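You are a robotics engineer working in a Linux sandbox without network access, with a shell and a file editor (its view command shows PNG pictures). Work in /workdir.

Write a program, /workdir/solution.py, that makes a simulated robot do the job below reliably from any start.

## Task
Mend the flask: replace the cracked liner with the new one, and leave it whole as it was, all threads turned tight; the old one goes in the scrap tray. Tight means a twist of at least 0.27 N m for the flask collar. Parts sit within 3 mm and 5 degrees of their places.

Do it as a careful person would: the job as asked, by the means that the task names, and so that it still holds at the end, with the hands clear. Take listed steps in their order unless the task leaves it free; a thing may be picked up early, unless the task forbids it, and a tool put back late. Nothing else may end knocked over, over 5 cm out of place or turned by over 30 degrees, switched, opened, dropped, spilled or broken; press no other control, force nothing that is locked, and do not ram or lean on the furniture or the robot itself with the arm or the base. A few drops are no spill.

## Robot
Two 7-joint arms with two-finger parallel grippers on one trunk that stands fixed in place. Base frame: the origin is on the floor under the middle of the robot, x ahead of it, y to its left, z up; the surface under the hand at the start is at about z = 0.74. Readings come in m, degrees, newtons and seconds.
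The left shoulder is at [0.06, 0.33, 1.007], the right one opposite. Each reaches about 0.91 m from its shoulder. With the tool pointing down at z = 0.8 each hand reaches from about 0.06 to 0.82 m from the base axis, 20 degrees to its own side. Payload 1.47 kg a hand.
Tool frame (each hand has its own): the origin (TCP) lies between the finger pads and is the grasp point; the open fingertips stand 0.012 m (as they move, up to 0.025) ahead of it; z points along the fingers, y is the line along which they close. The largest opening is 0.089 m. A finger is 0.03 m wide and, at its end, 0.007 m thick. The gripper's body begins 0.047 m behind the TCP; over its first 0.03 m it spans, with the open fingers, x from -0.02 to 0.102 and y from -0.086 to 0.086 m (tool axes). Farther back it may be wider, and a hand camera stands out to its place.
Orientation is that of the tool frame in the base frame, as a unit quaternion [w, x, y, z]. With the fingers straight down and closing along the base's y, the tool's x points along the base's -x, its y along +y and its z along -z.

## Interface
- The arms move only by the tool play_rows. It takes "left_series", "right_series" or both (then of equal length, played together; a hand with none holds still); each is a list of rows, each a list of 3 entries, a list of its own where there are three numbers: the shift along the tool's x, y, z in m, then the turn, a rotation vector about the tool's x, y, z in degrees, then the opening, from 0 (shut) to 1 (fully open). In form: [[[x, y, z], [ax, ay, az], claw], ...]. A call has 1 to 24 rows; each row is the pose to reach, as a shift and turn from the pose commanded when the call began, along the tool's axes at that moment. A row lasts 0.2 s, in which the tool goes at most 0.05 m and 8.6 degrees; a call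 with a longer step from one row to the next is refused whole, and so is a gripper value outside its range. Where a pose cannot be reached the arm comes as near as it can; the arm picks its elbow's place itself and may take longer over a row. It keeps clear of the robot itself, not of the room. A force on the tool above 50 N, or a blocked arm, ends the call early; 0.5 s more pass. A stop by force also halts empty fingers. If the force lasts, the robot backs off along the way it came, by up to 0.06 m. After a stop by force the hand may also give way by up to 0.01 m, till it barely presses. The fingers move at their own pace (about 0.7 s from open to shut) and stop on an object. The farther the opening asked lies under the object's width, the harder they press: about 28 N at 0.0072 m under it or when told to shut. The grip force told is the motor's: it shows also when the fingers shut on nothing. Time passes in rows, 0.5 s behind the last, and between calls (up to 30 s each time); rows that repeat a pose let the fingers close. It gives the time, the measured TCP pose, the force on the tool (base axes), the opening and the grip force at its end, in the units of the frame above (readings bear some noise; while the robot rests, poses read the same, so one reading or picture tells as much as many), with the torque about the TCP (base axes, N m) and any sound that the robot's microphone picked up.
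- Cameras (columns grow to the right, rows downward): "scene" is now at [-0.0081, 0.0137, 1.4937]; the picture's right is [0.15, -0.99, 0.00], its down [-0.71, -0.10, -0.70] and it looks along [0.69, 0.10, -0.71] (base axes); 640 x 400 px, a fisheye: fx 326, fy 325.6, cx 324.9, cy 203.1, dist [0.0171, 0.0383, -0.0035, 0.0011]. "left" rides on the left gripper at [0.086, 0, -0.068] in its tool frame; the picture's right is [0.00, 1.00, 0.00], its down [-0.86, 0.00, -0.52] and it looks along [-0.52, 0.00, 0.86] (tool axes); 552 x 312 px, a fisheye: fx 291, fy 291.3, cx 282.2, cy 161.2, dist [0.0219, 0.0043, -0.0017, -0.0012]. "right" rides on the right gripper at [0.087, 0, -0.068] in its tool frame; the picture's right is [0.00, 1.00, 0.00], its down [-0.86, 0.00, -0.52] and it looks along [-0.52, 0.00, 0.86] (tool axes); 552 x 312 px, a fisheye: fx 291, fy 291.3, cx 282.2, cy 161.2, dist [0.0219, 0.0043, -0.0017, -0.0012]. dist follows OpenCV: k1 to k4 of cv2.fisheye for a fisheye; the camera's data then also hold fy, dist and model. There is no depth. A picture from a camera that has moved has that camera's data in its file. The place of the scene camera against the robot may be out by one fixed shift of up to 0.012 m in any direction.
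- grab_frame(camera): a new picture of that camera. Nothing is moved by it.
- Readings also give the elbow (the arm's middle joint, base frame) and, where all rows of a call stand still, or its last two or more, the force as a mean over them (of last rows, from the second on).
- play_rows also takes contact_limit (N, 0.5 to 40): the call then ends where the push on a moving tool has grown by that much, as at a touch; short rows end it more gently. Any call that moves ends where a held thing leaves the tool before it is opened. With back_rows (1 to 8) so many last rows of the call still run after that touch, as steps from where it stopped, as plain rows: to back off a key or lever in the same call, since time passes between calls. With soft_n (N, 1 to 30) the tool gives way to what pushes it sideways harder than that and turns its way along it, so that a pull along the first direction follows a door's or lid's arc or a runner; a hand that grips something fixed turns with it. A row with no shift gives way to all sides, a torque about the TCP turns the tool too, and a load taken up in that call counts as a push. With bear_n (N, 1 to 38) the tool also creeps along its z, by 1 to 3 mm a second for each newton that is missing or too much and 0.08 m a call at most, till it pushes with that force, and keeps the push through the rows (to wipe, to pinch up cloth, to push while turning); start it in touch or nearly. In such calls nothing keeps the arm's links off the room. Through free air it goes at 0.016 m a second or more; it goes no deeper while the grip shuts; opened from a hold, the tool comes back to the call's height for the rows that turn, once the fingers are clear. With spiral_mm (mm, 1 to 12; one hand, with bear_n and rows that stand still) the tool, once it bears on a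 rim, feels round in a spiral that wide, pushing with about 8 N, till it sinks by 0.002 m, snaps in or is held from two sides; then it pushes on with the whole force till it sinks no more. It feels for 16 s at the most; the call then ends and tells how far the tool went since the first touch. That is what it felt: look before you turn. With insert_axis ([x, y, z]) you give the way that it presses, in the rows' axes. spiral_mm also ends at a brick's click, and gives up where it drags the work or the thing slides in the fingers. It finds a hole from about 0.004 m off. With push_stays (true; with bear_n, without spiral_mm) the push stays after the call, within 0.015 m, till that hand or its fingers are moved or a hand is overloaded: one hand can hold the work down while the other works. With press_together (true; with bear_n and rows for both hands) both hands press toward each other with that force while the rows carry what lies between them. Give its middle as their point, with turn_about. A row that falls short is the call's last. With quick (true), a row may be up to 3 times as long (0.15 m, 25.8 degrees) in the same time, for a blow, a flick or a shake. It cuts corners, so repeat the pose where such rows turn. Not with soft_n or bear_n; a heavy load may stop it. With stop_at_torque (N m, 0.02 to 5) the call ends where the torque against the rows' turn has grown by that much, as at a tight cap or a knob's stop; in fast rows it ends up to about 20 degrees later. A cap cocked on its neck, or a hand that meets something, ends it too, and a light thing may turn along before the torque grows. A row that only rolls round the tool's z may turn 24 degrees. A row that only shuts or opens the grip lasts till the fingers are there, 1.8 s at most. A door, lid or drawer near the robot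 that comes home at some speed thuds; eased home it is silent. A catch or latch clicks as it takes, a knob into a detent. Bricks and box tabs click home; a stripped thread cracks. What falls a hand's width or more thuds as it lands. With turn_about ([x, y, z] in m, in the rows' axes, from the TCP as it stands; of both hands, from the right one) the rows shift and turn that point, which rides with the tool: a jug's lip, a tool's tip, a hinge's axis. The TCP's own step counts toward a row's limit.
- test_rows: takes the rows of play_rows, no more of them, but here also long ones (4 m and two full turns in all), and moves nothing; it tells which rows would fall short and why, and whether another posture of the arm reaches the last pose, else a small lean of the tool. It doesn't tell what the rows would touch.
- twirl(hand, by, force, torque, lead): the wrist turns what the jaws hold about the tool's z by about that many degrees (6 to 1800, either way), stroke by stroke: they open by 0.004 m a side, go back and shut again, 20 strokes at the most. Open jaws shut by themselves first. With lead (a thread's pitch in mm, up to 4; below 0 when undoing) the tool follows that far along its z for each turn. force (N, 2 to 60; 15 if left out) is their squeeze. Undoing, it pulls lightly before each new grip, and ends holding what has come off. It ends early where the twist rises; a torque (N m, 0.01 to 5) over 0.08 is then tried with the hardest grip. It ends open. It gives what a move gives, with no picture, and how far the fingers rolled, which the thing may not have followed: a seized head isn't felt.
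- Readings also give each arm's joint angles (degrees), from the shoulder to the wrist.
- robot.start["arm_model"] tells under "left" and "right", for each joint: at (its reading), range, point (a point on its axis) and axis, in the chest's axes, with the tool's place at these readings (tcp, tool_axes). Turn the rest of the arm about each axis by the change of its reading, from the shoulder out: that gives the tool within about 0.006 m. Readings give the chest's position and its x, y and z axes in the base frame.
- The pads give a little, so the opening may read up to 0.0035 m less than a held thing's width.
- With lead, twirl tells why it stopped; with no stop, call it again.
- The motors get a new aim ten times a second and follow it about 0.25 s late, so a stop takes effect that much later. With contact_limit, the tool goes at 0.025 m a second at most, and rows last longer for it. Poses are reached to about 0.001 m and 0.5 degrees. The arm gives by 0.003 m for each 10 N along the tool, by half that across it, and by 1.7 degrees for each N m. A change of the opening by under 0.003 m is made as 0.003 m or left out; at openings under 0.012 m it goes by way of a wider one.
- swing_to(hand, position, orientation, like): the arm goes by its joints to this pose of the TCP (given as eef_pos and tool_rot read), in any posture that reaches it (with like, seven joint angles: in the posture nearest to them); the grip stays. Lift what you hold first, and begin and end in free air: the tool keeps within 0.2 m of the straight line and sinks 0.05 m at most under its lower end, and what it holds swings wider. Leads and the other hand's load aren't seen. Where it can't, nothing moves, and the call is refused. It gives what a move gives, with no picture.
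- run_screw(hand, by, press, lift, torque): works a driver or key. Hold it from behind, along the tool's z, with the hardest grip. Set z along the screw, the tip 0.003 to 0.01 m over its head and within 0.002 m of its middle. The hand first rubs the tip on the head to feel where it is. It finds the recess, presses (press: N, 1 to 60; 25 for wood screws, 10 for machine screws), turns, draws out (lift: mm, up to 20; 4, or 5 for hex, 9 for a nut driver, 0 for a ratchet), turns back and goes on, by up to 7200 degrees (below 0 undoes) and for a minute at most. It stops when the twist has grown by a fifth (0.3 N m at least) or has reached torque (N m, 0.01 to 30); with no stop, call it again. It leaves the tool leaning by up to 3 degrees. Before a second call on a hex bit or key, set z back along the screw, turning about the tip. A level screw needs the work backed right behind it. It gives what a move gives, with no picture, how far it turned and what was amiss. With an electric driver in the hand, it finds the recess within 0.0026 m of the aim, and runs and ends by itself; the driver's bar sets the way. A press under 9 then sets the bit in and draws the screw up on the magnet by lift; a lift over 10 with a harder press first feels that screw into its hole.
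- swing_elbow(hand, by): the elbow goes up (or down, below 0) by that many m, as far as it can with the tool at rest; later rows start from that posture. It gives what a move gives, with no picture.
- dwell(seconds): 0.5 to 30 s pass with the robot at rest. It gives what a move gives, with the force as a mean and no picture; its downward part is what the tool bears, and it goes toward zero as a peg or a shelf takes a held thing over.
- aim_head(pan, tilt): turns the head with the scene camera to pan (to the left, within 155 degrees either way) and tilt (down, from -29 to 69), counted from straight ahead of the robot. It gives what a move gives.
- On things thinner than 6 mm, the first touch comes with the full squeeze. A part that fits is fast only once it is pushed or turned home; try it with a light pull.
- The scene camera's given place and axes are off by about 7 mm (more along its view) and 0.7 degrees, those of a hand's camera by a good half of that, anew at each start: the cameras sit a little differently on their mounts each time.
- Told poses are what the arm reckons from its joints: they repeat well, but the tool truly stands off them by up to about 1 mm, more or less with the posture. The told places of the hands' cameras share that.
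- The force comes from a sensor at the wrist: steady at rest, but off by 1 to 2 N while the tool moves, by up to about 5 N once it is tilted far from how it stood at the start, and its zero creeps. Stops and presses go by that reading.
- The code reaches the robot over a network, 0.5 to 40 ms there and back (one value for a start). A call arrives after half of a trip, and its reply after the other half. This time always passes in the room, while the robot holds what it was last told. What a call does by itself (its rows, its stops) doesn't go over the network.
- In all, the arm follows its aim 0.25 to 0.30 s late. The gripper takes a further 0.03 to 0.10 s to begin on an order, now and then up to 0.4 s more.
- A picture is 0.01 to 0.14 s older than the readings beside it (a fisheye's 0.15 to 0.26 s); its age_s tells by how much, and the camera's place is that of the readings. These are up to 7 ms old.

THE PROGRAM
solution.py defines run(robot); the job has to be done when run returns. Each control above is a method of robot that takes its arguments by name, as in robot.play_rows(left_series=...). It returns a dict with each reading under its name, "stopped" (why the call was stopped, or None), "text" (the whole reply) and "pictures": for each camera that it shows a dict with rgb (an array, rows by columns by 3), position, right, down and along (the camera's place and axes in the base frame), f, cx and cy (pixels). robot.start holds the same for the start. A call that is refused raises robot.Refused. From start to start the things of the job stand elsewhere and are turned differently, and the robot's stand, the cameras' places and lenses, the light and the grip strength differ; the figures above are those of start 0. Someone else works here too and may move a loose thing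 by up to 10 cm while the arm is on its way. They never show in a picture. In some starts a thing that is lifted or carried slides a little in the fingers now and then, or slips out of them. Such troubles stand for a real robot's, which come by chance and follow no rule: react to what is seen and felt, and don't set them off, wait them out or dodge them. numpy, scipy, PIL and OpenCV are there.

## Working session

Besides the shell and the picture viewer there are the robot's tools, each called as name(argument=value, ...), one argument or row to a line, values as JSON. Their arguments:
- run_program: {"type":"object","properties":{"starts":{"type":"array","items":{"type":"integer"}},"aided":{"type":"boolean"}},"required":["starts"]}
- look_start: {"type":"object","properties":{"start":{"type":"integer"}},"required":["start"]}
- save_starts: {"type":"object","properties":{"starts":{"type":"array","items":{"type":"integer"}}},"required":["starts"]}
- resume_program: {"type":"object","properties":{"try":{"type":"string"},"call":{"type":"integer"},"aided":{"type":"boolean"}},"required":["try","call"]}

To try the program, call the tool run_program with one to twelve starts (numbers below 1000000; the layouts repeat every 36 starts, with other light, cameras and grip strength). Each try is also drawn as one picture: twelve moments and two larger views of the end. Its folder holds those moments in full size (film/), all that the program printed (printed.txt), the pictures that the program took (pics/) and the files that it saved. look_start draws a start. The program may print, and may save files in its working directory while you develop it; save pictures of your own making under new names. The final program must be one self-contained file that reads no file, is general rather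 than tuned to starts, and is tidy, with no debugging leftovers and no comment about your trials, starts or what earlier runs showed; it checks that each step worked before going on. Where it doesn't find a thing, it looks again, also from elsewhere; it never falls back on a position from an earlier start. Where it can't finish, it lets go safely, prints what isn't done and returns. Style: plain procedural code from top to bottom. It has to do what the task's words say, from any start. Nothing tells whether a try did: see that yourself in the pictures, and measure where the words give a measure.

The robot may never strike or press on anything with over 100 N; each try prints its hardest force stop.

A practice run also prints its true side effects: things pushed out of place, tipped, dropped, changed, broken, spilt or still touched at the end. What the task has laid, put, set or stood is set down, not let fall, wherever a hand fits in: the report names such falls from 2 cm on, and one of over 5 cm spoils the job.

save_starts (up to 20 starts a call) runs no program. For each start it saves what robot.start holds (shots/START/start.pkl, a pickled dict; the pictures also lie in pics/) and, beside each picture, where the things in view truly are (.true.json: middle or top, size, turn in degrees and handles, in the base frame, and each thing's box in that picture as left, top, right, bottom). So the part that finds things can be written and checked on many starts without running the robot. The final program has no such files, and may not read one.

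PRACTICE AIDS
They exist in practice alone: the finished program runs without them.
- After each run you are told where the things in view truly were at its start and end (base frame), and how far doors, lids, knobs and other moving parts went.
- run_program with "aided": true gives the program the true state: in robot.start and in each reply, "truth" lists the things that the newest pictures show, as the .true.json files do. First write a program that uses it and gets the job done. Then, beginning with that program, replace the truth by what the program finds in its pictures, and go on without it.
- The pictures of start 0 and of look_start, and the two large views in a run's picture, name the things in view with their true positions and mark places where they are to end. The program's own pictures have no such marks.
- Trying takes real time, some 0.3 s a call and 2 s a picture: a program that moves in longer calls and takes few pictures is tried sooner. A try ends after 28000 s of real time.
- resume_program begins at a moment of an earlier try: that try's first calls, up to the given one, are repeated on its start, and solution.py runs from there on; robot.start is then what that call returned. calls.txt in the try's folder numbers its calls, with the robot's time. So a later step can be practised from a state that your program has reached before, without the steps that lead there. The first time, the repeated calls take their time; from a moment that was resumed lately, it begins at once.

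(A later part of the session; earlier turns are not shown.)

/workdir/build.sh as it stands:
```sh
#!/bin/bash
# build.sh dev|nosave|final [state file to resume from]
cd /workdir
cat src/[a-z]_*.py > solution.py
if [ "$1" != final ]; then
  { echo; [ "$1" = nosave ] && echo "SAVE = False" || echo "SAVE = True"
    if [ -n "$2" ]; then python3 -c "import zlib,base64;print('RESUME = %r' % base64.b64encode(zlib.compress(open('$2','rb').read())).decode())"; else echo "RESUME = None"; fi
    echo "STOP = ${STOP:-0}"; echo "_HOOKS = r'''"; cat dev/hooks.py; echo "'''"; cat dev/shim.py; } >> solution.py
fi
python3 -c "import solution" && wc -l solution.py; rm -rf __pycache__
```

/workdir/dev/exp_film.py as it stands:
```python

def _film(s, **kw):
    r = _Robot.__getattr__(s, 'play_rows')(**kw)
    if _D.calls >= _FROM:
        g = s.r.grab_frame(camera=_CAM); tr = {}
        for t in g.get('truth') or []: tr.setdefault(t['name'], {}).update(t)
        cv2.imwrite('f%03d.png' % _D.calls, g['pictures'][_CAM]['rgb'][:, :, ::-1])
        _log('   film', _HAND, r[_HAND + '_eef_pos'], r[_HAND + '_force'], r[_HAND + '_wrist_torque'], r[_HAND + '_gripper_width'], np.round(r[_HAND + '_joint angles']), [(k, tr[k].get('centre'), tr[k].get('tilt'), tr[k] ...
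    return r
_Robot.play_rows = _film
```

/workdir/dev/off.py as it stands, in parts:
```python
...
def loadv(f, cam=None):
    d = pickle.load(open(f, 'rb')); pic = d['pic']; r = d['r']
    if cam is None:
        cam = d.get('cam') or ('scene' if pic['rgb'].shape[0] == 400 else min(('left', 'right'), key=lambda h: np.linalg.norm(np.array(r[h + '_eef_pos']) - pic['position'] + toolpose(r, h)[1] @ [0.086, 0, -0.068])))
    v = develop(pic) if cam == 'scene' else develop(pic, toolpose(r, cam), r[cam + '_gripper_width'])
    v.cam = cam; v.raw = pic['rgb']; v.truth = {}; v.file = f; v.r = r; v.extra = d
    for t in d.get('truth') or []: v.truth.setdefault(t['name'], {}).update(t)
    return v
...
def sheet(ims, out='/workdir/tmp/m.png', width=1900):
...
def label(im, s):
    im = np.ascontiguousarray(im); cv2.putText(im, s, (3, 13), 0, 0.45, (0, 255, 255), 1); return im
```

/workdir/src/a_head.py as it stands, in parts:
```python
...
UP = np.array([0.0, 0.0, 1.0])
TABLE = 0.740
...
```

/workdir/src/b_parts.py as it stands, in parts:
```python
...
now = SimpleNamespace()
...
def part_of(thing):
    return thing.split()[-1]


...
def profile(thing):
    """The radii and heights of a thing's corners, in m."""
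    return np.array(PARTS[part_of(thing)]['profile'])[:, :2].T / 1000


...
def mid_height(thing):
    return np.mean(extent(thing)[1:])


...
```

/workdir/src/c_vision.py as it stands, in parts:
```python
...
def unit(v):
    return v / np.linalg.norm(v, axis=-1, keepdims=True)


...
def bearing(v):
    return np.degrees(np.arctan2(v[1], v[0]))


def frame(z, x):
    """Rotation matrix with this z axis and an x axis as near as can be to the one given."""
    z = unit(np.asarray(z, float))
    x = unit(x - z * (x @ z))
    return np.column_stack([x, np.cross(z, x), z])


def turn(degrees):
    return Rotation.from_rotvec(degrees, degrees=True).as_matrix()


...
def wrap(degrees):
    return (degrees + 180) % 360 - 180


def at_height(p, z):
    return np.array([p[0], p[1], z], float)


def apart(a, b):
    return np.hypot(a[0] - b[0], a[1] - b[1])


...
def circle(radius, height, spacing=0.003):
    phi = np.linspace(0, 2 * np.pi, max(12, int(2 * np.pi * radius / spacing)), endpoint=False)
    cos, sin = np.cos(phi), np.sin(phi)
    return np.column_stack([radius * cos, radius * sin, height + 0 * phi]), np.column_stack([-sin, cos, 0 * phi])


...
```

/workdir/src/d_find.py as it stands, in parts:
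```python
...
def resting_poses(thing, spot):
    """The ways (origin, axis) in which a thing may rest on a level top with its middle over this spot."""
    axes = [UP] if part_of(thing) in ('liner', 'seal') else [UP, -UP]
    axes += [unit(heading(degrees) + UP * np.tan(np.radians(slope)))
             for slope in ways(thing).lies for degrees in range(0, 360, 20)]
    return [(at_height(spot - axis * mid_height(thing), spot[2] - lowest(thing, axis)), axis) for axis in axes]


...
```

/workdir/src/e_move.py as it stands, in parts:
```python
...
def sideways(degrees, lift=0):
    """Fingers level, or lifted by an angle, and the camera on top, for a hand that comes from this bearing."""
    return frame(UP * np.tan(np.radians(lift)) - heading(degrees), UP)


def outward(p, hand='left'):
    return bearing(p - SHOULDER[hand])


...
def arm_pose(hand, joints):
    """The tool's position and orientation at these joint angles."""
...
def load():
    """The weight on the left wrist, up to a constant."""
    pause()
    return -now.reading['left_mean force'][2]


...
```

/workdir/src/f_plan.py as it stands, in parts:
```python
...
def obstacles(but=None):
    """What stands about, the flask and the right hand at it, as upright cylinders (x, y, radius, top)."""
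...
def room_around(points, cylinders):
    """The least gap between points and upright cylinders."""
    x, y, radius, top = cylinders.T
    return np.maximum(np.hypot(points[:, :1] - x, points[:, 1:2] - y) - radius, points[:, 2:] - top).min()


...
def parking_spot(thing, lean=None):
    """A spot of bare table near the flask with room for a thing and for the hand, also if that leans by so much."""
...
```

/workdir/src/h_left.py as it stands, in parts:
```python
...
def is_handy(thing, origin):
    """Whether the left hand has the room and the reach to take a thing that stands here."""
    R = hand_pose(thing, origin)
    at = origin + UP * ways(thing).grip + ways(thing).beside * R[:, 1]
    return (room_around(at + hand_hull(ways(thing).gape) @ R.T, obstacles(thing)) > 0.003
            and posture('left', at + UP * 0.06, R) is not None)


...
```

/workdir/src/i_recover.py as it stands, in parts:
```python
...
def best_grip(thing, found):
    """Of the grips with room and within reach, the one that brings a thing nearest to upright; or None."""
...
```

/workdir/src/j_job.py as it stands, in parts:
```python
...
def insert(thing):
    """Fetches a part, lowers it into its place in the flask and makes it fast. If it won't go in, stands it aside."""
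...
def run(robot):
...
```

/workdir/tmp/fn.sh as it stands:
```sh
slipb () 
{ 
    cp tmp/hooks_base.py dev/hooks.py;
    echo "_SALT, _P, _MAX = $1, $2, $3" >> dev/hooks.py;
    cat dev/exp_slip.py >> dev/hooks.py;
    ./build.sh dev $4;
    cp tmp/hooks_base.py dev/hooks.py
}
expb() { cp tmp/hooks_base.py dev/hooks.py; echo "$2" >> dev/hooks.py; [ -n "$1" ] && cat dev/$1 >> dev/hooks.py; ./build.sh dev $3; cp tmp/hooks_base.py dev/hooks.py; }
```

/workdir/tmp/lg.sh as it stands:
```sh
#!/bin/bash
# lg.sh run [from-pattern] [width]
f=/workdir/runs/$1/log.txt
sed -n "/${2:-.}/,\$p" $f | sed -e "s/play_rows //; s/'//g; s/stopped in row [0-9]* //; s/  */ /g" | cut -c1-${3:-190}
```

```bash
cd /workdir; tmp/lg.sh 056_start94 . 260 | tail -40; python3 - <<'EOF'
exec(open('/workdir/dev/off.py').read())
fs=sorted(glob.glob('runs/056_start94/f4*.png'))
print(fs)
sheet([label(cv2.resize(cv2.imread(f)[90:250,280:480],None,fx=2,fy=2,interpolation=cv2.INTER_CUBIC),f[-7:-4]) for f in fs[2:14]],width=1600)
EOF
```

```text
 845 #435 == put_flask_back
 849 #438 film right [0.4331, 0.0775, 0.8204] [0.5, -0.7, 0.2] [0.02, -0.08, -0.05] 0.0781 [-26. 67. 57. 141. 153. 71. 131.] [(flask shell, [0.422, 0.098, 0.808], 0, [0.74, 0.876]), (flask cup, [0.435, 0.079, 0.939], 0, [0.916, 0.962])]
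 850 #438 == carry_flask [ 0.684 -0.057 0.74 ] 202.26578518235468
 850 #439 film right [0.433, 0.0776, 0.8204] [-0.2, 0.4, 0.3] [-0.05, -0.02, -0.03] 0.0883 [-26. 67. 57. 141. 153. 71. 131.] [(flask shell, [0.422, 0.098, 0.808], 0, [0.74, 0.876]), (flask cup, [0.435, 0.079, 0.939], 0, [0.916, 0.962])]
 851 #440 film right [0.4297, 0.0743, 0.8204] [-0.2, 0.3, 0.4] [-0.06, -0.01, -0.01] 0.0883 [-28. 64. 61. 142. 163. 64. 129.] [(flask shell, [0.422, 0.098, 0.808], 0, [0.74, 0.876]), (flask cup, [0.435, 0.079, 0.939], 0, [0.916, 0.962])]
 852 #441 film right [0.43, 0.0743, 0.8204] [-0.5, 0.5, 0.1] [0.08, 0.0, -0.02] 0.0781 [-28. 64. 61. 142. 163. 64. 129.] [(flask shell, [0.422, 0.098, 0.808], 0, [0.74, 0.876]), (flask cup, [0.435, 0.079, 0.939], 0, [0.916, 0.962])]
 854 #441 shell 0.0781 227 [-28. 64. 61. 142. 163. 64. 129.]
 854 #442 film right [0.4293, 0.0747, 0.8382] [0.0, 0.4, -3.8] [-0.08, -0.01, -0.03] 0.0794 [-30. 62. 64. 143. 165. 62. 129.] [(flask shell, [0.421, 0.099, 0.816], 3, [0.745, 0.887]), (flask cup, [0.436, 0.075, 0.946], 3, [0.922, 0.97])]
 855 #443 film right [0.6773, -0.0628, 0.8374] [0.0, 0.5, -3.9] [-0.08, 0.05, -0.02] 0.0787 [-34. 64. 59. 117. 172. 53. 132.] [(flask shell, [0.681, -0.037, 0.816], 3, [0.744, 0.888]), (flask cup, [0.679, -0.065, 0.946], 3, [0.921, 0.971])]
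 858 #444 touch [carry_flask, put_flask_back] [0.6772, -0.0631, 0.8327]
 858 #444 film right [0.6772, -0.0631, 0.8327] [0.1, 0.7, -3.1] [-0.08, 0.05, -0.02] 0.0787 [-34. 64. 59. 117. 172. 54. 132.] [(flask shell, [0.681, -0.037, 0.811], 3, [0.739, 0.883]), (flask cup, [0.68, -0.064, 0.941], 3, [0.916, 0.966])]
 860 #445 film right [0.6773, -0.0632, 0.8322] [-0.2, 0.0, -2.2] [-0.17, 0.0, -0.01] 0.089 [-34. 64. 59. 117. 172. 54. 132.] [(flask shell, [0.677, -0.033, 0.811], 2, [0.74, 0.881]), (flask cup, [0.685, -0.059, 0.941], 2, [0.916, 0.965])]
 861 #446 film right [0.6773, -0.0632, 0.8322] [0.0, 0.1, -2.3] [-0.17, 0.0, -0.02] 0.089 [-34. 64. 59. 117. 172. 54. 132.] [(flask shell, [0.677, -0.033, 0.811], 2, [0.74, 0.881]), (flask cup, [0.685, -0.059, 0.941], 2, [0.916, 0.965])]
 862 #447 film right [0.6115, -0.0913, 0.8353] [0.3, 0.2, -2.0] [-0.18, 0.01, -0.03] 0.089 [-43. 60. 61. 133. 170. 60. 132.] [(flask shell, [0.627, -0.048, 0.813], 4, [0.74, 0.886]), (flask cup, [0.653, -0.065, 0.942], 4, [0.917, 0.967])]
 864 #448 film right [0.579, -0.1031, 0.9015] [-1.2, 0.5, 1.9] [0.04, 0.04, 0.08] 0.089 [-60. 66. 77. 142. 176. 56. 117.] [(flask shell, [0.588, -0.035, 0.808], 0, [0.74, 0.876]), (flask cup, [0.608, -0.044, 0.939], 0, [0.916, 0.962])]
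 866 #449 film right [0.5788, -0.1043, 1.0709] [-0.1, 0.4, 0.3] [0.0, 0.01, 0.02] 0.089 [-65. 69. 88. 144. 156. 67. 123.] [(flask shell, [0.588, -0.035, 0.808], 0, [0.74, 0.876]), (flask cup, [0.608, -0.044, 0.939], 0, [0.916, 0.962])]
 874 #455 search v53 cup 1 0.03 [ 0.636 -0.0477 0.74 ] score 0.71 err [28. -3.7 0. ] tilt 0 put_flask_back
['runs/056_start94/f438.png', 'runs/056_start94/f439.png', 'runs/056_start94/f440.png', 'runs/056_start94/f441.png', 'runs/056_start94/f442.png', 'runs/056_start94/f443.png', 'runs/056_start94/f444.png', 'runs/056_start94/f445.png', 'runs/056_start94/f446.png', 'runs/056_start94/f447.png', 'runs/056_start94/f448.png', 'runs/056_start94/f449.png']
```

View /workdir/tmp/m.png

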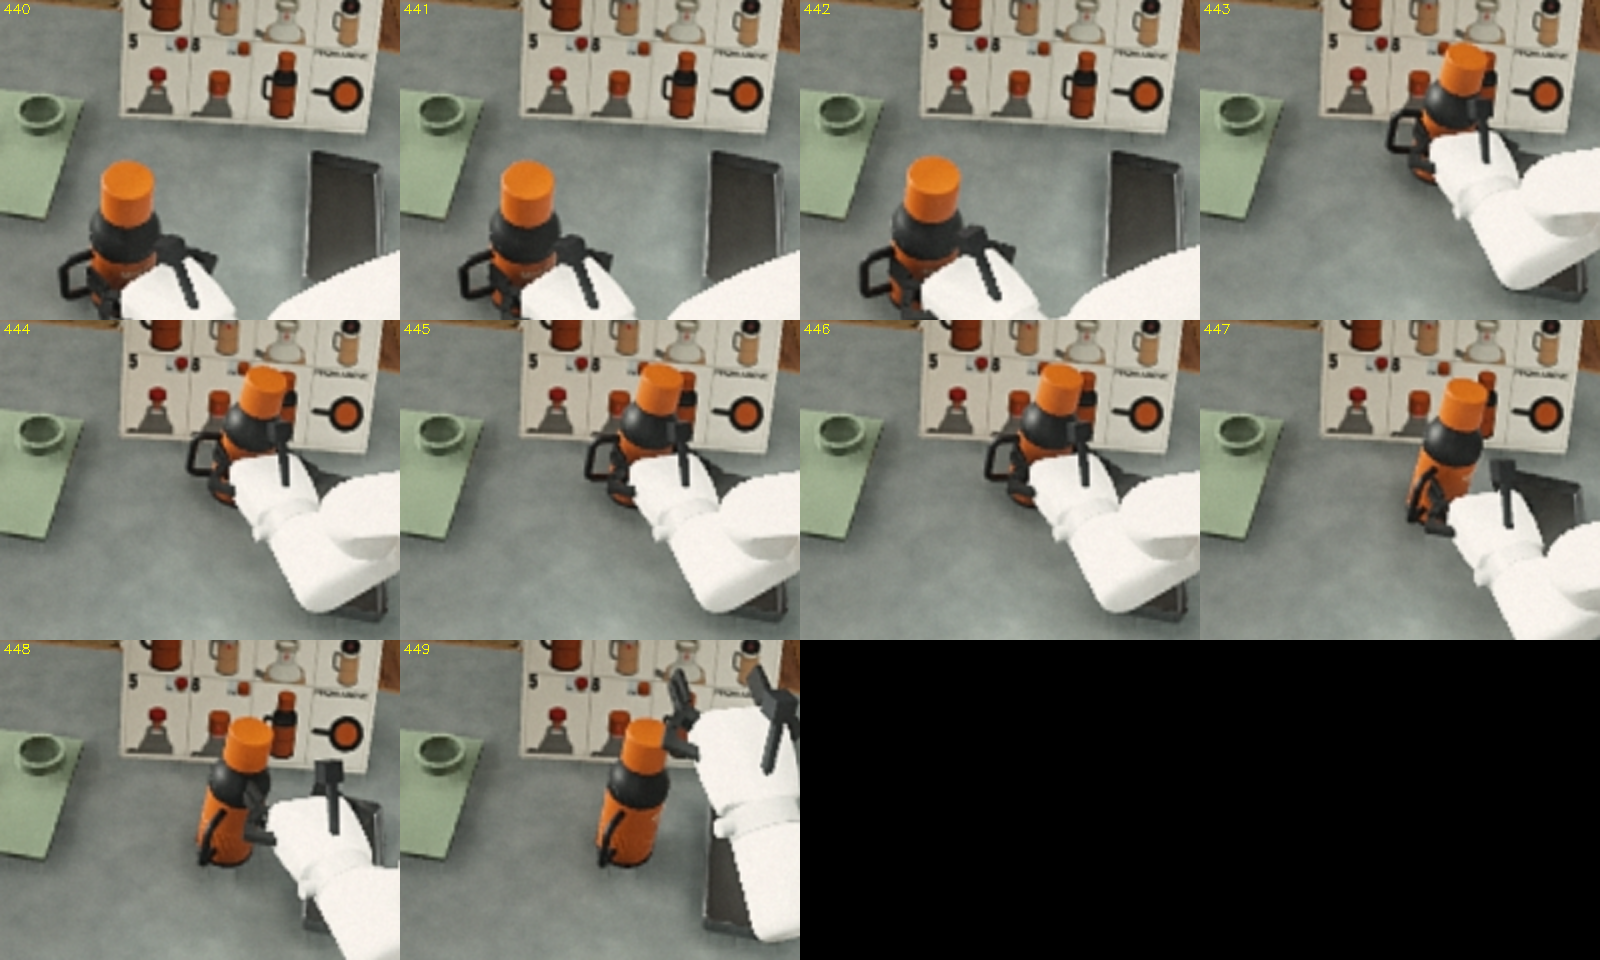

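```bash
cd /workdir; cat > tmp/sv.py <<'EOF'
# sv.py run n1 n2 ... : sheet of saved views
exec(open('/workdir/dev/off.py').read())
ims=[]
for a in sys.argv[1:]:
    if not a.isdigit(): run=a; continue
    v=loadv('/workdir/runs/%s/v%03d.pkl'%(run,int(a))); ims.append(label(cv2.resize(v.raw[:,:,::-1],(552,312)),run[4:]+' v'+a))
sheet(ims,width=1660)
EOF
python3 tmp/sv.py 055_start91 31 32 34 055_start98 47 48 49 055_start89 37 38 41; tmp/lg.sh 055_start89 "SLIP seal" 200; tmp/lg.sh 055_start98 "SLIP collar" 150 | head -8; tmp/lg.sh 055_start92 "== scrap" 200
```

```text
 392 #191 !! SLIP seal [0.435 0.129 0.979]
 392 #192 [move, go_to, set_down] [heard: thud] L [0.429, 0.1541, 0.9786] w 0.0195 R [0.4331, 0.0774, 0.8206]
 395 #193 !! recover seal the seal left the hand
 403 #201 free v28 seal 1 [0.496 0.3831 0.7783] elev -7 brg -180 score 0.56 w 29 true [0.399, 0.289, 0.761] 90
 434 #217 free v31 seal 3 [0.501 0.4192 0.772 ] elev -1 brg -177 score 0.41 w 4 true [0.399, 0.289, 0.761] 90
 434 #217 free v31 seal 1 [0.4028 0.2908 0.7675] elev 1 brg 9 score 0.55 w 28 true [0.399, 0.289, 0.761] 90
 473 #232 free v34 seal 3 [0.3986 0.2905 0.7616] elev 0 brg 6 score 0.78 w 158 true [0.399, 0.289, 0.761] 90
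 473 #232 == push_over namespace(origin=array([0.2355, 0.2739, 0.761 ]), axis=array([0.9949, 0.1013, 0.0033]), middle=array([0.3986, 0.2905, 0.7616]), score=np.float64(0.7777055911825534), weight=np.f
 498 #244 free v35 seal 1 [0.3775 0.2834 0.7605] elev 86 brg -106 score 0.77 w 50 true None None
 530 #259 free v38 seal 3 [0.3749 0.2814 0.7461] elev 90 brg 111 score 0.67 w 103 true None None
 530 #259 grip None
 530 #259 == let_go
 553 #267 withdrew
 640 #369 !! SLIP collar [0.412 0.119 1.03 ]
 643 #371 !! recover collar the collar left the hand
 661 #388 free v48 collar 3 [0.4067 0.1299 0.9178] elev 87 brg 99 score 0.32 w -5 true [0.402, 0.143, 0.92] 34
 667 #392 free v49 collar 1 [0.2071 0.1402 0.7795] elev -20 brg -1 score 0.42 w 24 true [0.402, 0.143, 0.92] 34
 699 #406 free v52 collar 3 [0.2006 0.1788 0.7808] elev -87 brg 18 score 0.22 w -65 true [0.402, 0.143, 0.92] 34
 699 #406 free v52 collar 1 [0.2059 0.0847 0.7776] elev -20 brg -1 score 0.40 w 20 true [0.402, 0.143, 0.92] 34
 738 #422 free v55 collar 3 [0.2221 0.0805 0.7742] elev -15 brg -0 score 0.28 w -60 true [0.402, 0.143, 0.92] 34
 746 #426 free v56 collar 1 [0.2922 0.3963 0.7773] elev -26 brg -73 score 0.41 w 23 true [0.402, 0.143, 0.92] 34
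 816 #433 == scrap_old_liner
 820 #438 tray [ 0.708 -0.064 0.768] 0 score 0.64
 827 #443 search v51 liner 1 0.13 [0.7084 0.0634 0.732 ] score 0.79 err [ 1.4 -0.6 -0. ] tilt 0 see_standing
 831 #447 search v52 liner 1 0.01 [0.7089 0.0621 0.732 ] score 0.54 err [ 1.9 -1.9 -0. ] tilt 0 see_standing
 838 #451 took old liner 0.0328 [22. 30. 0. 96. -1. 24. 1.] [0.6, 1.4, -0.2]
 840 #453 [move, shift_by, take] [(left hand): the held thing left the tool; the commanded pose is now the measured one] L [0.7085, 0.0616, 0.9479] w 0.0224 R [0.6201, -0.4295, 1.1202]
 841 #453 !! recover old liner the old liner left the hand
 848 #460 free v53 old liner 1 [0.9364 0.1201 0.7748] elev 3 brg 4 score 0.60 w 66 true [0.71, 0.057, 0.829] 0
 848 #460 free v53 old liner 1 [0.7116 0.0557 0.8343] elev 89 brg 101 score 0.70 w 50 true [0.71, 0.057, 0.829] 0
 893 #475 free v56 old liner 3 [0.7104 0.0563 0.8287] elev 90 brg 152 score 0.69 w 202 true [0.71, 0.057, 0.829] 0
 893 #475 recovered old liner [0.7104 0.0563 0.7317]
 905 #481 tray [ 0.708 -0.064 0.768] 0 score 0.62
 913 #486 search v58 liner 1 0.13 [0.7111 0.0564 0.7317] score 0.73 err [ 1.1 -0.6 -0.3] tilt 0 see_standing
 917 #490 search v59 liner 1 0.01 [0.711 0.0555 0.7317] score 0.40 err [ 1. -1.5 -0.3] tilt 0 see_standing
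 921 #494 search v60 liner 1 0.13 [0.7114 0.0565 0.7317] score 0.77 err [ 1.4 -0.5 -0.3] tilt 0 see_standing
 925 #498 search v61 liner 1 0.01 [0.7112 0.0553 0.7317] score 0.45 err [ 1.2 -1.7 -0.3] tilt 0 see_standing
 931 #502 took old liner 0.0323 [22. 30. 1. 95. -2. 25. 1.] [0.8, 0.9, -0.3]
 945 #511 == stand [ 0.658 -0.064 0.744]
 956 #519 touch [set_down, stand] [0.658, -0.0641, 0.9267]
 961 #520 set_down [ 0.6572 -0.0635 0.9271] [27. 32. 7. 92. -8. 27. 5.]
 964 #523 search v62 liner 1 0.01 [ 0.6585 -0.0636 0.736 ] score 0.68 err [ 1.5 -1.6 0. ] tilt 0 see_standing
 972 #529 tray [ 0.704 -0.064 0.768] 0 score 0.42Traceback (most recent call last):
  File "/workdir/tmp/sv.py", line 6, in <module>
    v=loadv('/workdir/runs/%s/v%03d.pkl'%(run,int(a))); ims.append(label(cv2.resize(v.raw[:,:,::-1],(552,312)),run[4:]+' v'+a))
  File "<string>", line 10, in loadv
FileNotFoundError: [Errno 2] No such file or directory: '/workdir/runs/055_start89/v041.pkl'
```

```bash
cd /workdir; python3 tmp/sv.py 055_start91 31 32 34 055_start98 46 47 48 055_start89 35 37 38
```

```text
(no output)
```

View /workdir/tmp/m.png

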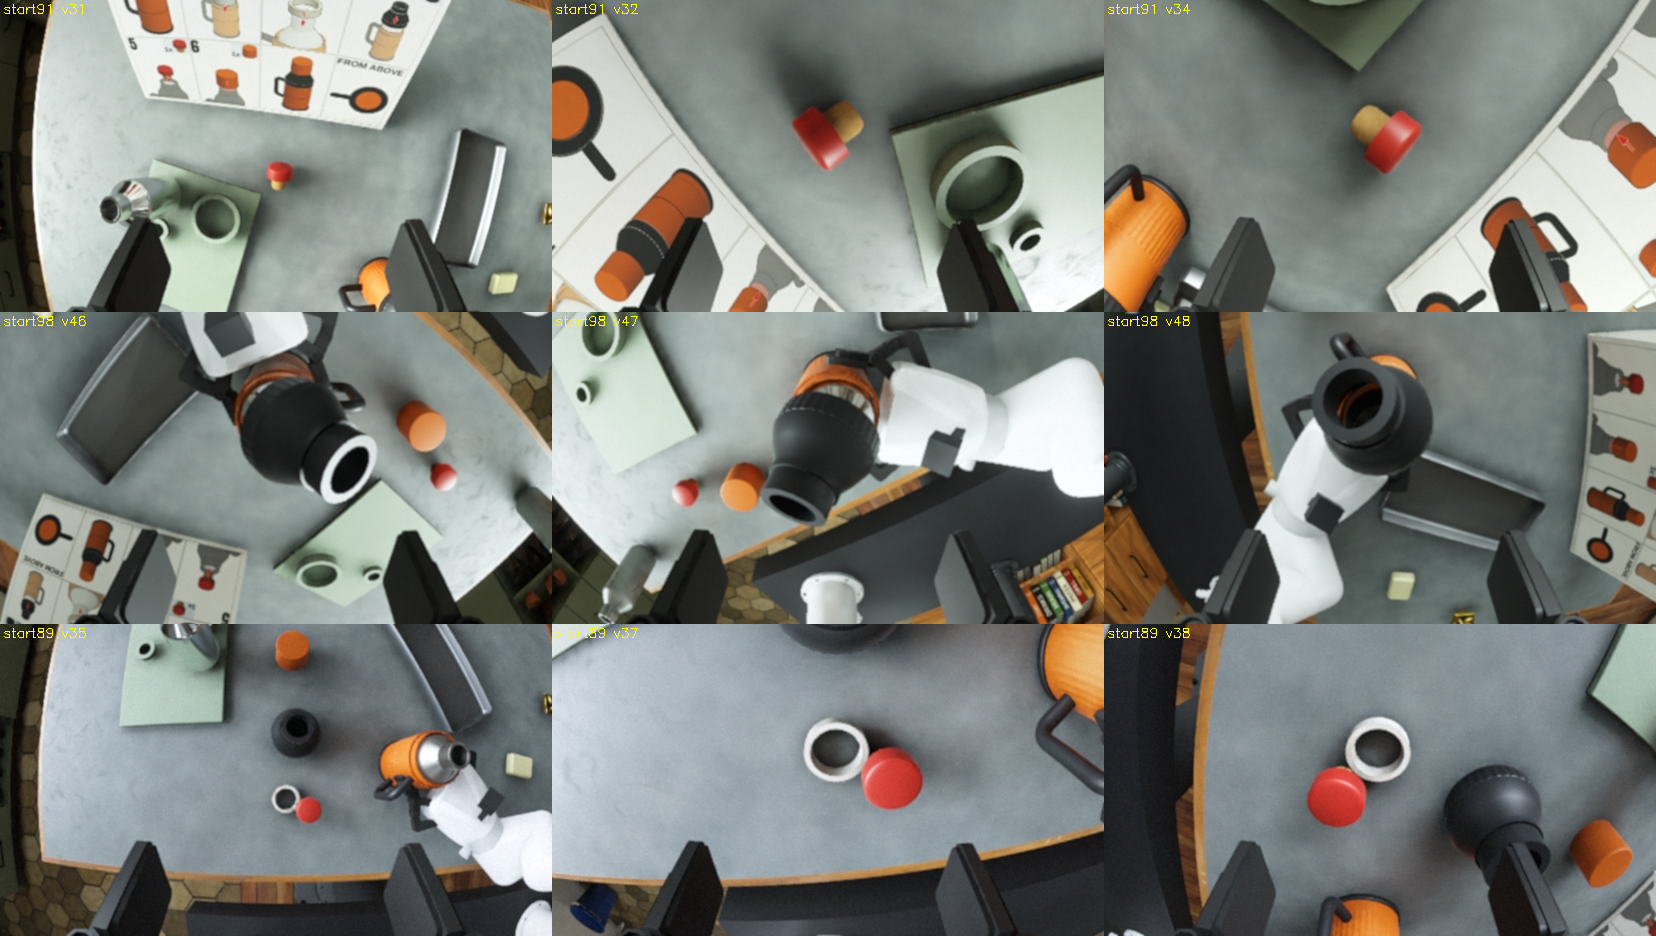

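```bash
cd /workdir; tmp/lg.sh 055_start93 "== carry" 170 | head -12; tmp/lg.sh 055_start93 "== put_flask" 220; echo; tmp/lg.sh 055_start99 "#372" 150 | grep -v " free " | head -20; echo; tmp/lg.sh 055_start96 "== take_off seal" 170 | head -34
```

```text
 64 #35 == carry_flask [0.436 0.08 0.74 ] 227.47689926065163
 70 #38 shell 0.0792 223 [ 0. 71. 53. 90. 170. 41. 137.]
 72 #39 !! SLIP flask [0.562 0.15 0.864]
 75 #42 touch [carry_flask, set_up_flask] [0.5273, 0.1356, 0.8405]
 81 #45 touch [hold_shell, carry_flask] [0.526, 0.1375, 0.8373]
 86 #48 search v10 cup 1 0.1 [0.5063 0.1269 0.74 ] score 0.77 err [0.3 0.9 0. ] tilt 0 spot_flask
 95 #51 shell 0.0795 225 [-14. 61. 56. 125. 167. 59. 137.]
 96 #52 !! SLIP flask [0.472 0.108 0.836]
 99 #55 touch [carry_flask, set_up_flask] [0.4413, 0.0907, 0.8327]
 105 #59 shell 0.0792 228 [-19. 57. 58. 138. 164. 65. 137.]
 106 #62 touch [carry_flask, set_up_flask] [0.4268, 0.0817, 0.8216]
 111 #65 touch [hold_shell, set_up_flask] [0.4258, 0.0886, 0.8198]
 898 #472 == put_flask_back
 902 #475 == carry_flask [0.633 0.191 0.74 ] 222.70325038472697
 905 #478 shell 0.0781 228 [-24. 55. 62. 143. 171. 62. 134.]
 908 #480 == let_go
 910 #482 touch [let_go, run] [0.517, 0.1287, 0.8226]
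 923 #487 withdrew

 637 #372 !! SLIP collar [0.334 0.288 0.973]
 637 #373 [move, go_to, insert] [heard: thud] L [0.3462, 0.2548, 1.0086] w 0.0562 R [0.4034, 0.1101, 0.8199]
 639 #374 !! recover collar the collar left the hand
 981 #516 REFUSED swing_to [swing, go_to, close_looks, seek] it found no way there; nothing moved [0.2778399834985149, -0.2930134361226625, 1.03]
 981 #516 swing False left [ 62. -1. 3. 99. -30. 70. 72.]
 1000 #519 REFUSED swing_to [swing, go_to, close_looks, seek] it found no way there; nothing moved [0.2778399834985149, -0.2930134361226625, 1.1]
 1000 #519 swing False left [ 57. 9. 6. 89. -2. 66. -27.]
 1000 #519 == let_go
 1014 #526 withdrew

 316 #146 == take_off seal
 324 #151 load 0.18
 334 #160 search v24 liner 1 0.005 [0.4347 0.0796 0.74 ] score 0.81 err [-0.3 -0.4 0. ] tilt 0 look_at_top
 337 #163 touch [take_seal, take_off] [0.445, 0.0904, 0.9515]
 355 #173 shell 0.0796 227 [-20. 60. 54. 141. 156. 73. 138.]
 355 #173 took seal 0.0124 [ 26. -2. 6. 122. 0. 60. -11.] [-0.1, 0.4, 0.1]
 358 #175 load 0.52
 358 #175 == stand [0.58 0.192 0.74 ]
 364 #181 touch [set_down, stand] [0.587, 0.2057, 0.7736]
 368 #182 set_down [0.5869 0.2057 0.7736] [ 15. 29. -2. 112. 2. 39. -13.]
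 373 #186 search v25 seal 1 0.01 [0.5534 0.1942 0.582 ] score 0.08 err [-22.6 11.2 -57. ] tilt 4 see_standing
 373 #186 !! recover seal the seal did not stay standing
 378 #189 took seal 0.0128 [ 15. 12. -2. 88. 0. 80. -12.] [-0.4, 0.1, -0.4]
 378 #189 == stand [0.58 0.192 0.74 ]
 381 #191 touch [set_down, stand] [0.5872, 0.2057, 0.7738]
 385 #192 set_down [0.5871 0.2057 0.7737] [ 14. 29. -1. 112. 1. 39. -12.]
 390 #196 search v26 seal 1 0.01 [0.577 0.1848 0.582 ] score 0.96 err [ 0. -0.2 0. ] tilt 0 see_standing
 397 #202 free v27 seal 1 [0.5784 0.186 0.7589] elev 86 brg -51 score 0.99 w 72 true [0.577, 0.185, 0.746] 0
 428 #217 free v30 seal 3 [0.577 0.1845 0.7456] elev 90 brg -135 score 0.97 w 216 true [0.577, 0.185, 0.746] 0
 428 #217 == regain_shell
 428 #217 recovered seal [0.577 0.1845 0.5816]
 428 #217 == take_off old liner
 442 #223 search v31 liner 1 0.005 [0.435 0.0795 0.74 ] score 0.78 err [ 0. -0.5 0. ] tilt 0 look_at_top
 452 #229 took old liner 0.0319 [ 22. -16. 13. 152. 12. 14. -9.] [-0.2, 0.5, 0.2]
 459 #231 == stand [0.5 0.512 0.74 ]
 461 #233 !! SLIP old liner [0.454 0.203 1.078]
 461 #234 [move, go_to, set_down] [heard: thud] L [0.4532, 0.2033, 1.0792] w 0.0393 R [0.4338, 0.0778, 0.82]
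 464 #235 !! recover old liner the old liner left the hand
 470 #241 free v32 old liner 1 [0.3431 0.2131 0.7726] elev -2 brg 161 score 0.47 w 36 true [0.341, 0.213, 0.772] 90
 499 #255 free v35 old liner 3 [0.3411 0.2122 0.7715] elev -0 brg 160 score 0.51 w 98 true [0.342, 0.213, 0.772] 90
 499 #255 grip None
 499 #255 == make_room [0.341 0.212 0.675]
 499 #255 == regain_shell
 499 #255 == carry_flask [0.436 0.048 0.74 ] 225.15197783856388
```

View /workdir/runs/055_start93/film.png

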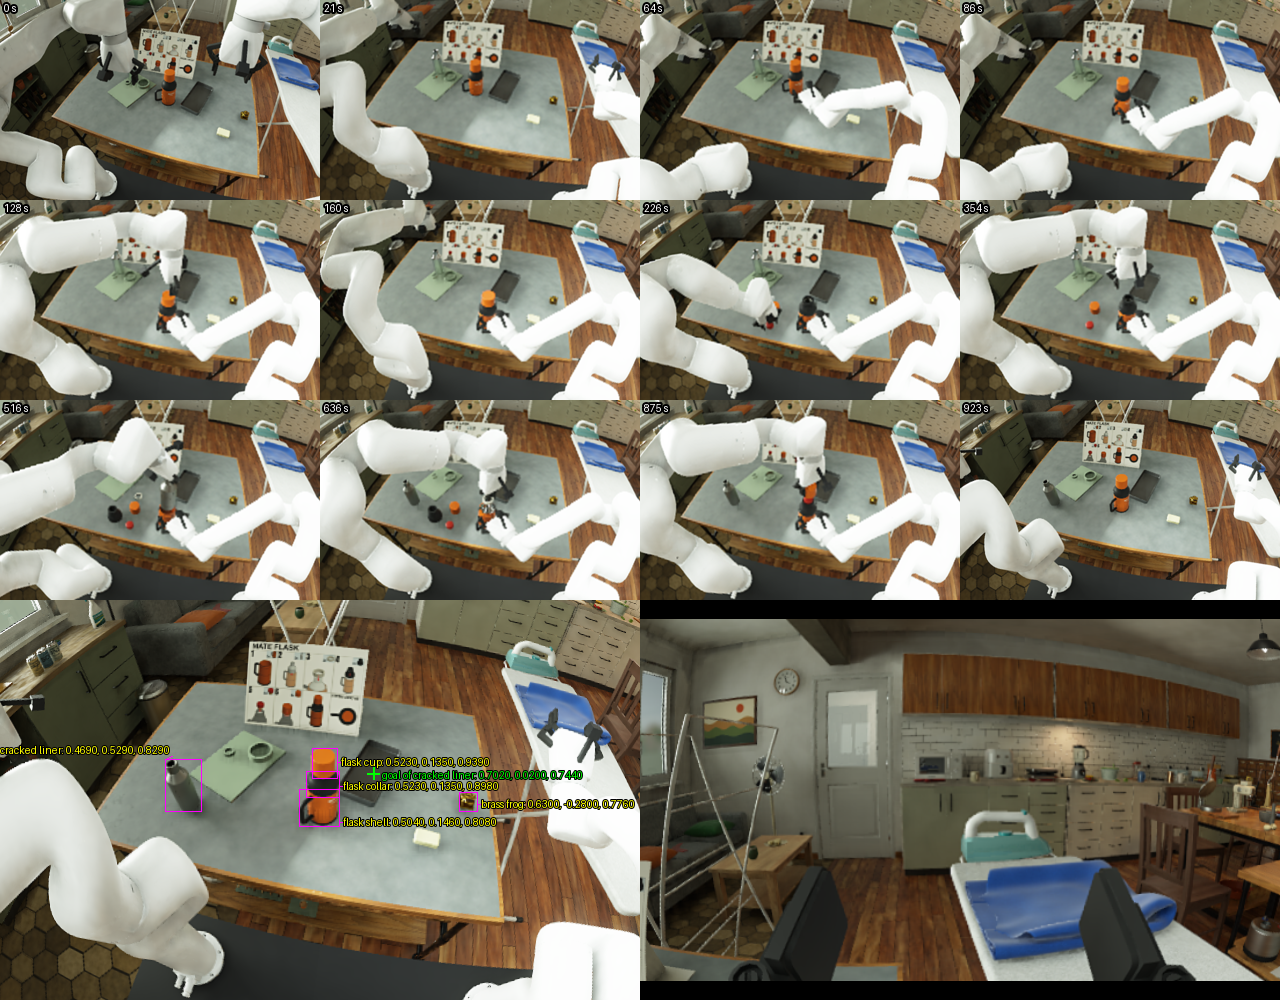

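```bash
cd /workdir; . tmp/fn.sh; sed -i "s/_log('   film', _HAND,/_log('   film', r['stopped'], [l for l in r['text'].split('\\\\n') if ':' not in l[:22]], _HAND,/" dev/exp_film.py; grep -n "film" dev/exp_film.py | head -3; STOP=16 expb exp_film.py "_FROM, _CAM, _HAND, _WHAT = 478, 'scene', 'right', ['flask shell']" runs/055_start93/state_472.pkl
```

```text
2:def _film(s, **kw):
8:        _log('   film', r['stopped'], [l for l in r['text'].split('\n') if ':' not in l[:22]], _HAND, r[_HAND + '_eef_pos'], r[_HAND + '_force'], r[_HAND + '_wrist_torque'], r[_HAND + '_gripper_width'], np.round(r[_HAND + '_joint angles']), [(k, tr[k].get('centre'), tr[k].get('tilt'), tr[k].get('foot_top_z')) for k in _WHAT if k in tr])
10:_Robot.play_rows = _film
1769 solution.py
```

resume_program(
  try="055_start93",
  call=472,
  aided=true,
)

```text
start 93: the program ran to its end; ended at 924 s after 23 calls; force stops 0; side effects: none; picture: runs/057_start93/film.png
truly, at the start (base frame, m): flask shell middle [0.619, 0.207, 0.808], turned -54.0 degrees; new liner middle [0.747, 0.471, 0.838], turned 114.0 degrees; flask cup middle [0.632, 0.19, 0.939], turned -54.0 degrees; flask collar middle [0.632, 0.19, 0.898], turned -54.0 degrees; scrap tray top [0.702, 0.02, 0.744], turned -106.0 degrees
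truly, at the end (base frame, m): flask shell middle [0.505, 0.147, 0.808], turned -30.0 degrees; new liner middle [0.524, 0.135, 0.837], turned 62.0 degrees; flask cup middle [0.523, 0.135, 0.939], turned -19.0 degrees; flask collar middle [0.524, 0.136, 0.898], turned 92.0 degrees; cracked liner middle [0.469, 0.529, 0.829], turned 32.0 degrees; scrap tray top [0.702, 0.02, 0.744], turned -106.0 degrees; brass frog middle [0.63, -0.28, 0.776], turned -93.0 degrees
Stopped: the flask could not be carried. Not done: put the flask back, scrap the old liner.
```

```bash
cd /workdir; tmp/lg.sh 057_start93 . 420 | head -9
```

```text
 898 #472 == put_flask_back
 902 #475 == carry_flask [0.633 0.191 0.74 ] 222.70325038472697
 904 #478 film None ["right joints allow a turn about the tools z of: [100.0, -330.0]"] right [0.4184, 0.0796, 0.8222] [0.1, 0.6, -1.0] [0.14, -0.27, -0.01] 0.0781 [-24. 55. 62. 143. 171. 62. 134.] [(flask shell, [0.405, 0.096, 0.808], 0, [0.74, 0.876])]
 905 #478 shell 0.0781 228 [-24. 55. 62. 143. 171. 62. 134.]
 905 #479 film None ["right joints allow a turn about the tools z of: [110.0, -310.0]"] right [0.4211, 0.0821, 0.8668] [-0.3, 0.1, -5.2] [0.09, -0.07, -0.05] 0.0781 [-34. 62. 73. 144. 175. 56. 122.] [(flask shell, [0.408, 0.098, 0.853], 0, [0.784, 0.921])]
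 907 #480 film None [right hand out of reach, approached as far as the arm can: row 6 (row 6: joint 5 at its end (1 is at the shoulder); short by 0.01 m and 1.0 degrees), "right joints allow a turn about the tools z of: [100.0, -310.0]"] right [0.5164, 0.1288, 0.859] [-0.4, 0.2, -5.2] [0.07, -0.08, -0.07] 0.0781 [-30. 92. 76. 122. 175. 46. 94.] [(flask shell, [0.504, 0.146, 0.845], 1, [0.776, 0.914])]
 909 #480 == let_go
 910 #482 touch [let_go, run] [0.5168, 0.1287, 0.8226]
 910 #482 film (right hand): the force on the tool changed by as much as was asked; the commanded pose now lies on the rows line, as far along as the tool got ["right joints allow a turn about the tools z of: [100.0, -330.0]", "stopped in row 20 (right hand): the force on the tool changed by as much as was asked; the commanded pose now lies on the rows line, as far along as the tool got"] right [0.5168, 0.1287, 0.822
```

```bash
cd /workdir; cat > tmp/kin.py <<'EOF'
import pickle,glob
for f in sorted(glob.glob('/workdir/src/[a-j]_*.py')): exec(open(f).read())
np.set_printoptions(precision=3, suppress=True, linewidth=200)
st=pickle.load(open('/workdir/runs/055_start93/state_472.pkl','rb'))
now.robot=SimpleNamespace(start=st['start']); vars(now).update(st['now'])
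def points(hand,joints):
    start=now.robot.start; model=start['arm_model'][hand]
    turns = turn(unit(np.array(model['axis'])) * (joints - np.array(model['at']))[:, None])
    p, R = np.array(start['chest position']), np.array(start['chest axes']).T; out=[]
    for point, Q in zip(np.array(model['point']), turns):
        out.append(p+R@point); p, R = p + R @ (point - Q @ point), R @ Q
    return np.array(out)
EOF
cat > tmp/k1.py <<'EOF'
exec(open('/workdir/tmp/kin.py').read())
print(now.robot.start['arm_model']['right']['range'])
def ik(p,R,j5,like):
    def m(j):
        j=np.insert(j,4,j5); q,Q=arm_pose('right',j); return np.concatenate([1000*(q-p),300*Rotation.from_matrix(Q@R.T).as_rotvec()])
    r=least_squares(m,np.delete(like,4)); return np.insert(r.x,4,j5),np.linalg.norm(r.fun)
for p,side in (((0.42,0.08,0.865),228),((0.52,0.13,0.865),225),((0.63,0.19,0.865),223),((0.63,0.19,0.82),223),((0.68,-0.06,0.83),202)):
  for dip in (7,):
    like=np.array([-24,55,62,143,171,62,134.]) if p[0]<0.6 else np.array([0,71,53,90,170,41,137.])
    print(p,side,dip)
    for j5 in (175,170,165,160,155,150,140):
        j,e=ik(np.array(p),sideways(side,-dip),j5,like)
        if e<1: like=j
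        print('   ',j.round(),round(e,1),'elbow',points('right',j)[3])
EOF
python3 tmp/k1.py; grep -h " shell 0.0" runs/05[045]_start*/log.txt | awk '{gsub(/[\[\]]/," "); print $10}' | sort -n | awk '{a[NR]=$1} END{print NR, a[1], a[int(NR/2)], a[int(NR*.9)], a[NR]}'
```

```text
[[-175.0, 175.0], [-116.0, 118.0], [-175.0, 175.0], [-3.0, 181.0], [-175.0, 175.0], [-95.0, 178.0], [-175.0, 175.0]]
(0.42, 0.08, 0.865) 228 7
    [-13.  31.  57. 146. 175.  65. 155.] 0.0 elbow [ 0.243 -0.327  1.242]
    [-30.  54.  68. 145. 170.  61. 133.] 0.0 elbow [ 0.3   -0.411  1.162]
    [-46. 101.  71. 143. 165.  51.  87.] 1.0 elbow [ 0.292 -0.501  0.932]
    [-47. 104.  69. 142. 160.  50.  88.] 13.1 elbow [ 0.286 -0.502  0.919]
    [-48. 106.  67. 142. 155.  49.  89.] 25.2 elbow [ 0.28  -0.503  0.905]
    [-50. 109.  65. 141. 150.  48.  89.] 37.2 elbow [ 0.272 -0.504  0.891]
    [-53. 115.  61. 139. 140.  45.  90.] 61.1 elbow [ 0.251 -0.505  0.86 ]
(0.52, 0.13, 0.865) 225 7
    [ -5.  44.  50. 123. 175.  54. 150.] 0.0 elbow [ 0.289 -0.309  1.196]
    [-32. 100.  78. 121. 170.  46.  91.] 0.0 elbow [ 0.331 -0.437  0.947]
    [-32. 103.  77. 121. 165.  45.  91.] 12.7 elbow [ 0.326 -0.438  0.93 ]
    [-33. 106.  77. 120. 160.  44.  91.] 25.2 elbow [ 0.32  -0.439  0.912]
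    [-34. 110.  76. 119. 155.  43.  92.] 37.5 elbow [ 0.313 -0.439  0.894]
    [-35. 114.  76. 118. 150.  41.  92.] 49.6 elbow [ 0.305 -0.437  0.876]
    [-36. 123.  77. 115. 140.  36.  92.] 72.8 elbow [ 0.283 -0.431  0.837]
(0.63, 0.19, 0.865) 223 7
    [  7.  58.  44.  91. 175.  39. 147.] 0.0 elbow [ 0.322 -0.261  1.131]
    [-13.  95.  80.  89. 170.  34. 100.] 5.9 elbow [ 0.355 -0.343  0.97 ]
    [-13.  99.  82.  88. 165.  33.  99.] 17.1 elbow [ 0.352 -0.344  0.951]
    [-13. 104.  84.  87. 160.  32.  99.] 28.0 elbow [ 0.348 -0.344  0.932]
    [-13. 108.  87.  85. 155.  30.  99.] 38.5 elbow [ 0.343 -0.341  0.914]
    [-12. 112.  90.  83. 150.  27.  98.] 48.4 elbow [ 0.336 -0.337  0.896]
    [ -9. 121.  99.  78. 140.  21.  97.] 65.9 elbow [ 0.32  -0.32   0.862]
(0.63, 0.19, 0.82) 223 7
    [ 24.  55.  23.  90. 175.  44. 165.] 0.0 elbow [ 0.297 -0.204  1.136]
    [  3.  68.  49.  89. 170.  41. 141.] 0.0 elbow [ 0.342 -0.274  1.084]
    [-12. 105.  83.  86. 165.  32.  94.] 0.9 elbow [ 0.345 -0.339  0.923]
    [-12. 110.  85.  84. 160.  31.  94.] 11.6 elbow [ 0.34  -0.338  0.905]
    [-12. 114.  88.  83. 155.  29.  93.] 21.8 elbow [ 0.333 -0.335  0.887]
    [-11. 118.  92.  81. 150.  26.  93.] 31.5 elbow [ 0.324 -0.33   0.87 ]
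    [ -8. 127. 102.  76. 140.  20.  91.] 48.5 elbow [ 0.306 -0.313  0.84 ]
(0.68, -0.06, 0.83) 202 7
    [-19.  50.  44. 116. 175.  56. 150.] 0.0 elbow [ 0.307 -0.377  1.166]
    [-36.  70.  62. 116. 170.  53. 127.] 0.0 elbow [ 0.317 -0.459  1.086]
    [-51. 116.  80. 113. 165.  42.  80.] 0.1 elbow [ 0.265 -0.499  0.872]
    [-51. 120.  81. 112. 160.  41.  80.] 12.4 elbow [ 0.257 -0.493  0.855]
    [-52. 124.  81. 111. 155.  40.  80.] 24.5 elbow [ 0.249 -0.486  0.838]
    [-52. 128.  81. 110. 150.  38.  80.] 36.3 elbow [ 0.24  -0.478  0.821]
    [-53. 137.  84. 106. 140.  33.  80.] 58.5 elbow [ 0.22  -0.454  0.789]
139 134. 158. 169. 171.
```

```bash
cd /workdir; cat > tmp/mc.py <<'EOF'
exec(open('/workdir/tmp/kin.py').read().split("st=pickle")[0])
import sys, collections, time
from multiprocessing import Pool
def load_state(d, stage):
    for f in glob.glob(d+'/state_*.pkl'):
        st=pickle.load(open(f,'rb'))
        if st['stage']==stage: break
    else: return False
    now.robot=SimpleNamespace(start=st['start']); vars(now).update(st['now'])
    def q(R): x,y,z,w=Rotation.from_matrix(R).as_quat(); return [w,x,y,z]
    now.reading={'left_joint angles':[0]*7}
    for h in ('left','right'): now.reading.update({h+'_eef_pos':now.aim[h][0],h+'_tool_rot':q(now.aim[h][1]),h+'_gripper_width':0.08})
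    return True
ST=dict(zip(range(5,15),('cup','stopper','collar','seal','old liner','new liner','seal','collar','stopper','cup')))
def one(seed):
    r=np.random.default_rng(seed); d=r.choice(sorted(glob.glob('/workdir/runs/05[04]_start*'))); stage=int(r.integers(5,15)); thing=ST[stage]
    if not load_state(d,stage): return None
    now.stack=[t for t in now.stack if t!=thing]
    end=now.places.pop(thing,None)
    if end is None: end=parking_spot(thing)
    for _ in range(100):
        spot=at_height(now.flask+r.random()*(end-now.flask)+r.normal(0,0.08,3),TABLE)
        poses=resting_poses(thing,spot); k=2 if part_of(thing) not in('liner','seal') else 1
        o,a=poses[r.integers(k)] if r.random()<0.4 else poses[r.integers(k,len(poses))]
        rims=np.concatenate([circle(x,h,0.015)[0] for x,h in profile(thing).T])@frame(a,np.array([.1,.9,.2])).T+o
        cyl=obstacles(); cyl=cyl[:len(now.places)+2]
        if spot[0]>0.25 and spot[0]<0.8 and spot[1]<0.8 and room_around(rims,cyl)>0: break
    f=SimpleNamespace(origin=o,axis=a,middle=o+a*mid_height(thing)); origin=f.middle-UP*mid_height(thing)
    def can(): return (a[2]>0.985 and is_handy(thing,origin)) or (thing=='seal' and a[2]<0.8 and apart(origin,now.flask)>0.1) or best_grip(thing,f,*ARGS) is not None
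    res='ok'
    if not can():
        pl=now.places; now.places={}
        if can(): res='neighbour'
        else:
            now.places=pl; rp=now.reading['right_eef_pos']; now.reading['right_eef_pos']=np.array([.6,-.4,1.1])
            if can(): res='right arm'
            else:
                fl=now.flask; now.flask=np.array([2,2,TABLE])
                if can(): res='flask'
                else:
                    now.places={}; res='several' if can() else 'reach'
                now.flask=fl
    return thing,res,np.round(spot[:2],2),round(a[2],2),round(wrap(bearing(a)-outward(spot))),round(apart(spot,now.flask),2)
ARGS=[[]] if 'failed' in best_grip.__code__.co_varnames else []
if __name__=='__main__':
    t=time.time(); R=[x for x in Pool(2).map(one,range(int(sys.argv[1]))) if x]
    for th in ('cup','stopper','collar','seal','old liner','new liner'): print(th,dict(collections.Counter(x[1] for x in R if x[0]==th)))
    for x in R:
        if x[1] in sys.argv[2:]: print(x)
    print(time.time()-t)
EOF
OMP_NUM_THREADS=1 python3 tmp/mc.py 400 reach | sed 's/np.float64//g; s/array//'
```

```text
cup {'ok': 69, 'flask': 6, 'right arm': 10, 'neighbour': 1}
stopper {'ok': 44, 'neighbour': 7, 'right arm': 7, 'flask': 5}
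collar {'right arm': 7, 'ok': 65, 'neighbour': 3, 'flask': 4}
seal {'ok': 72, 'flask': 10, 'right arm': 5, 'neighbour': 2}
old liner {'ok': 31, 'flask': 2, 'neighbour': 2}
new liner {'ok': 33, 'flask': 1, 'right arm': 1}
8.628112316131592
```

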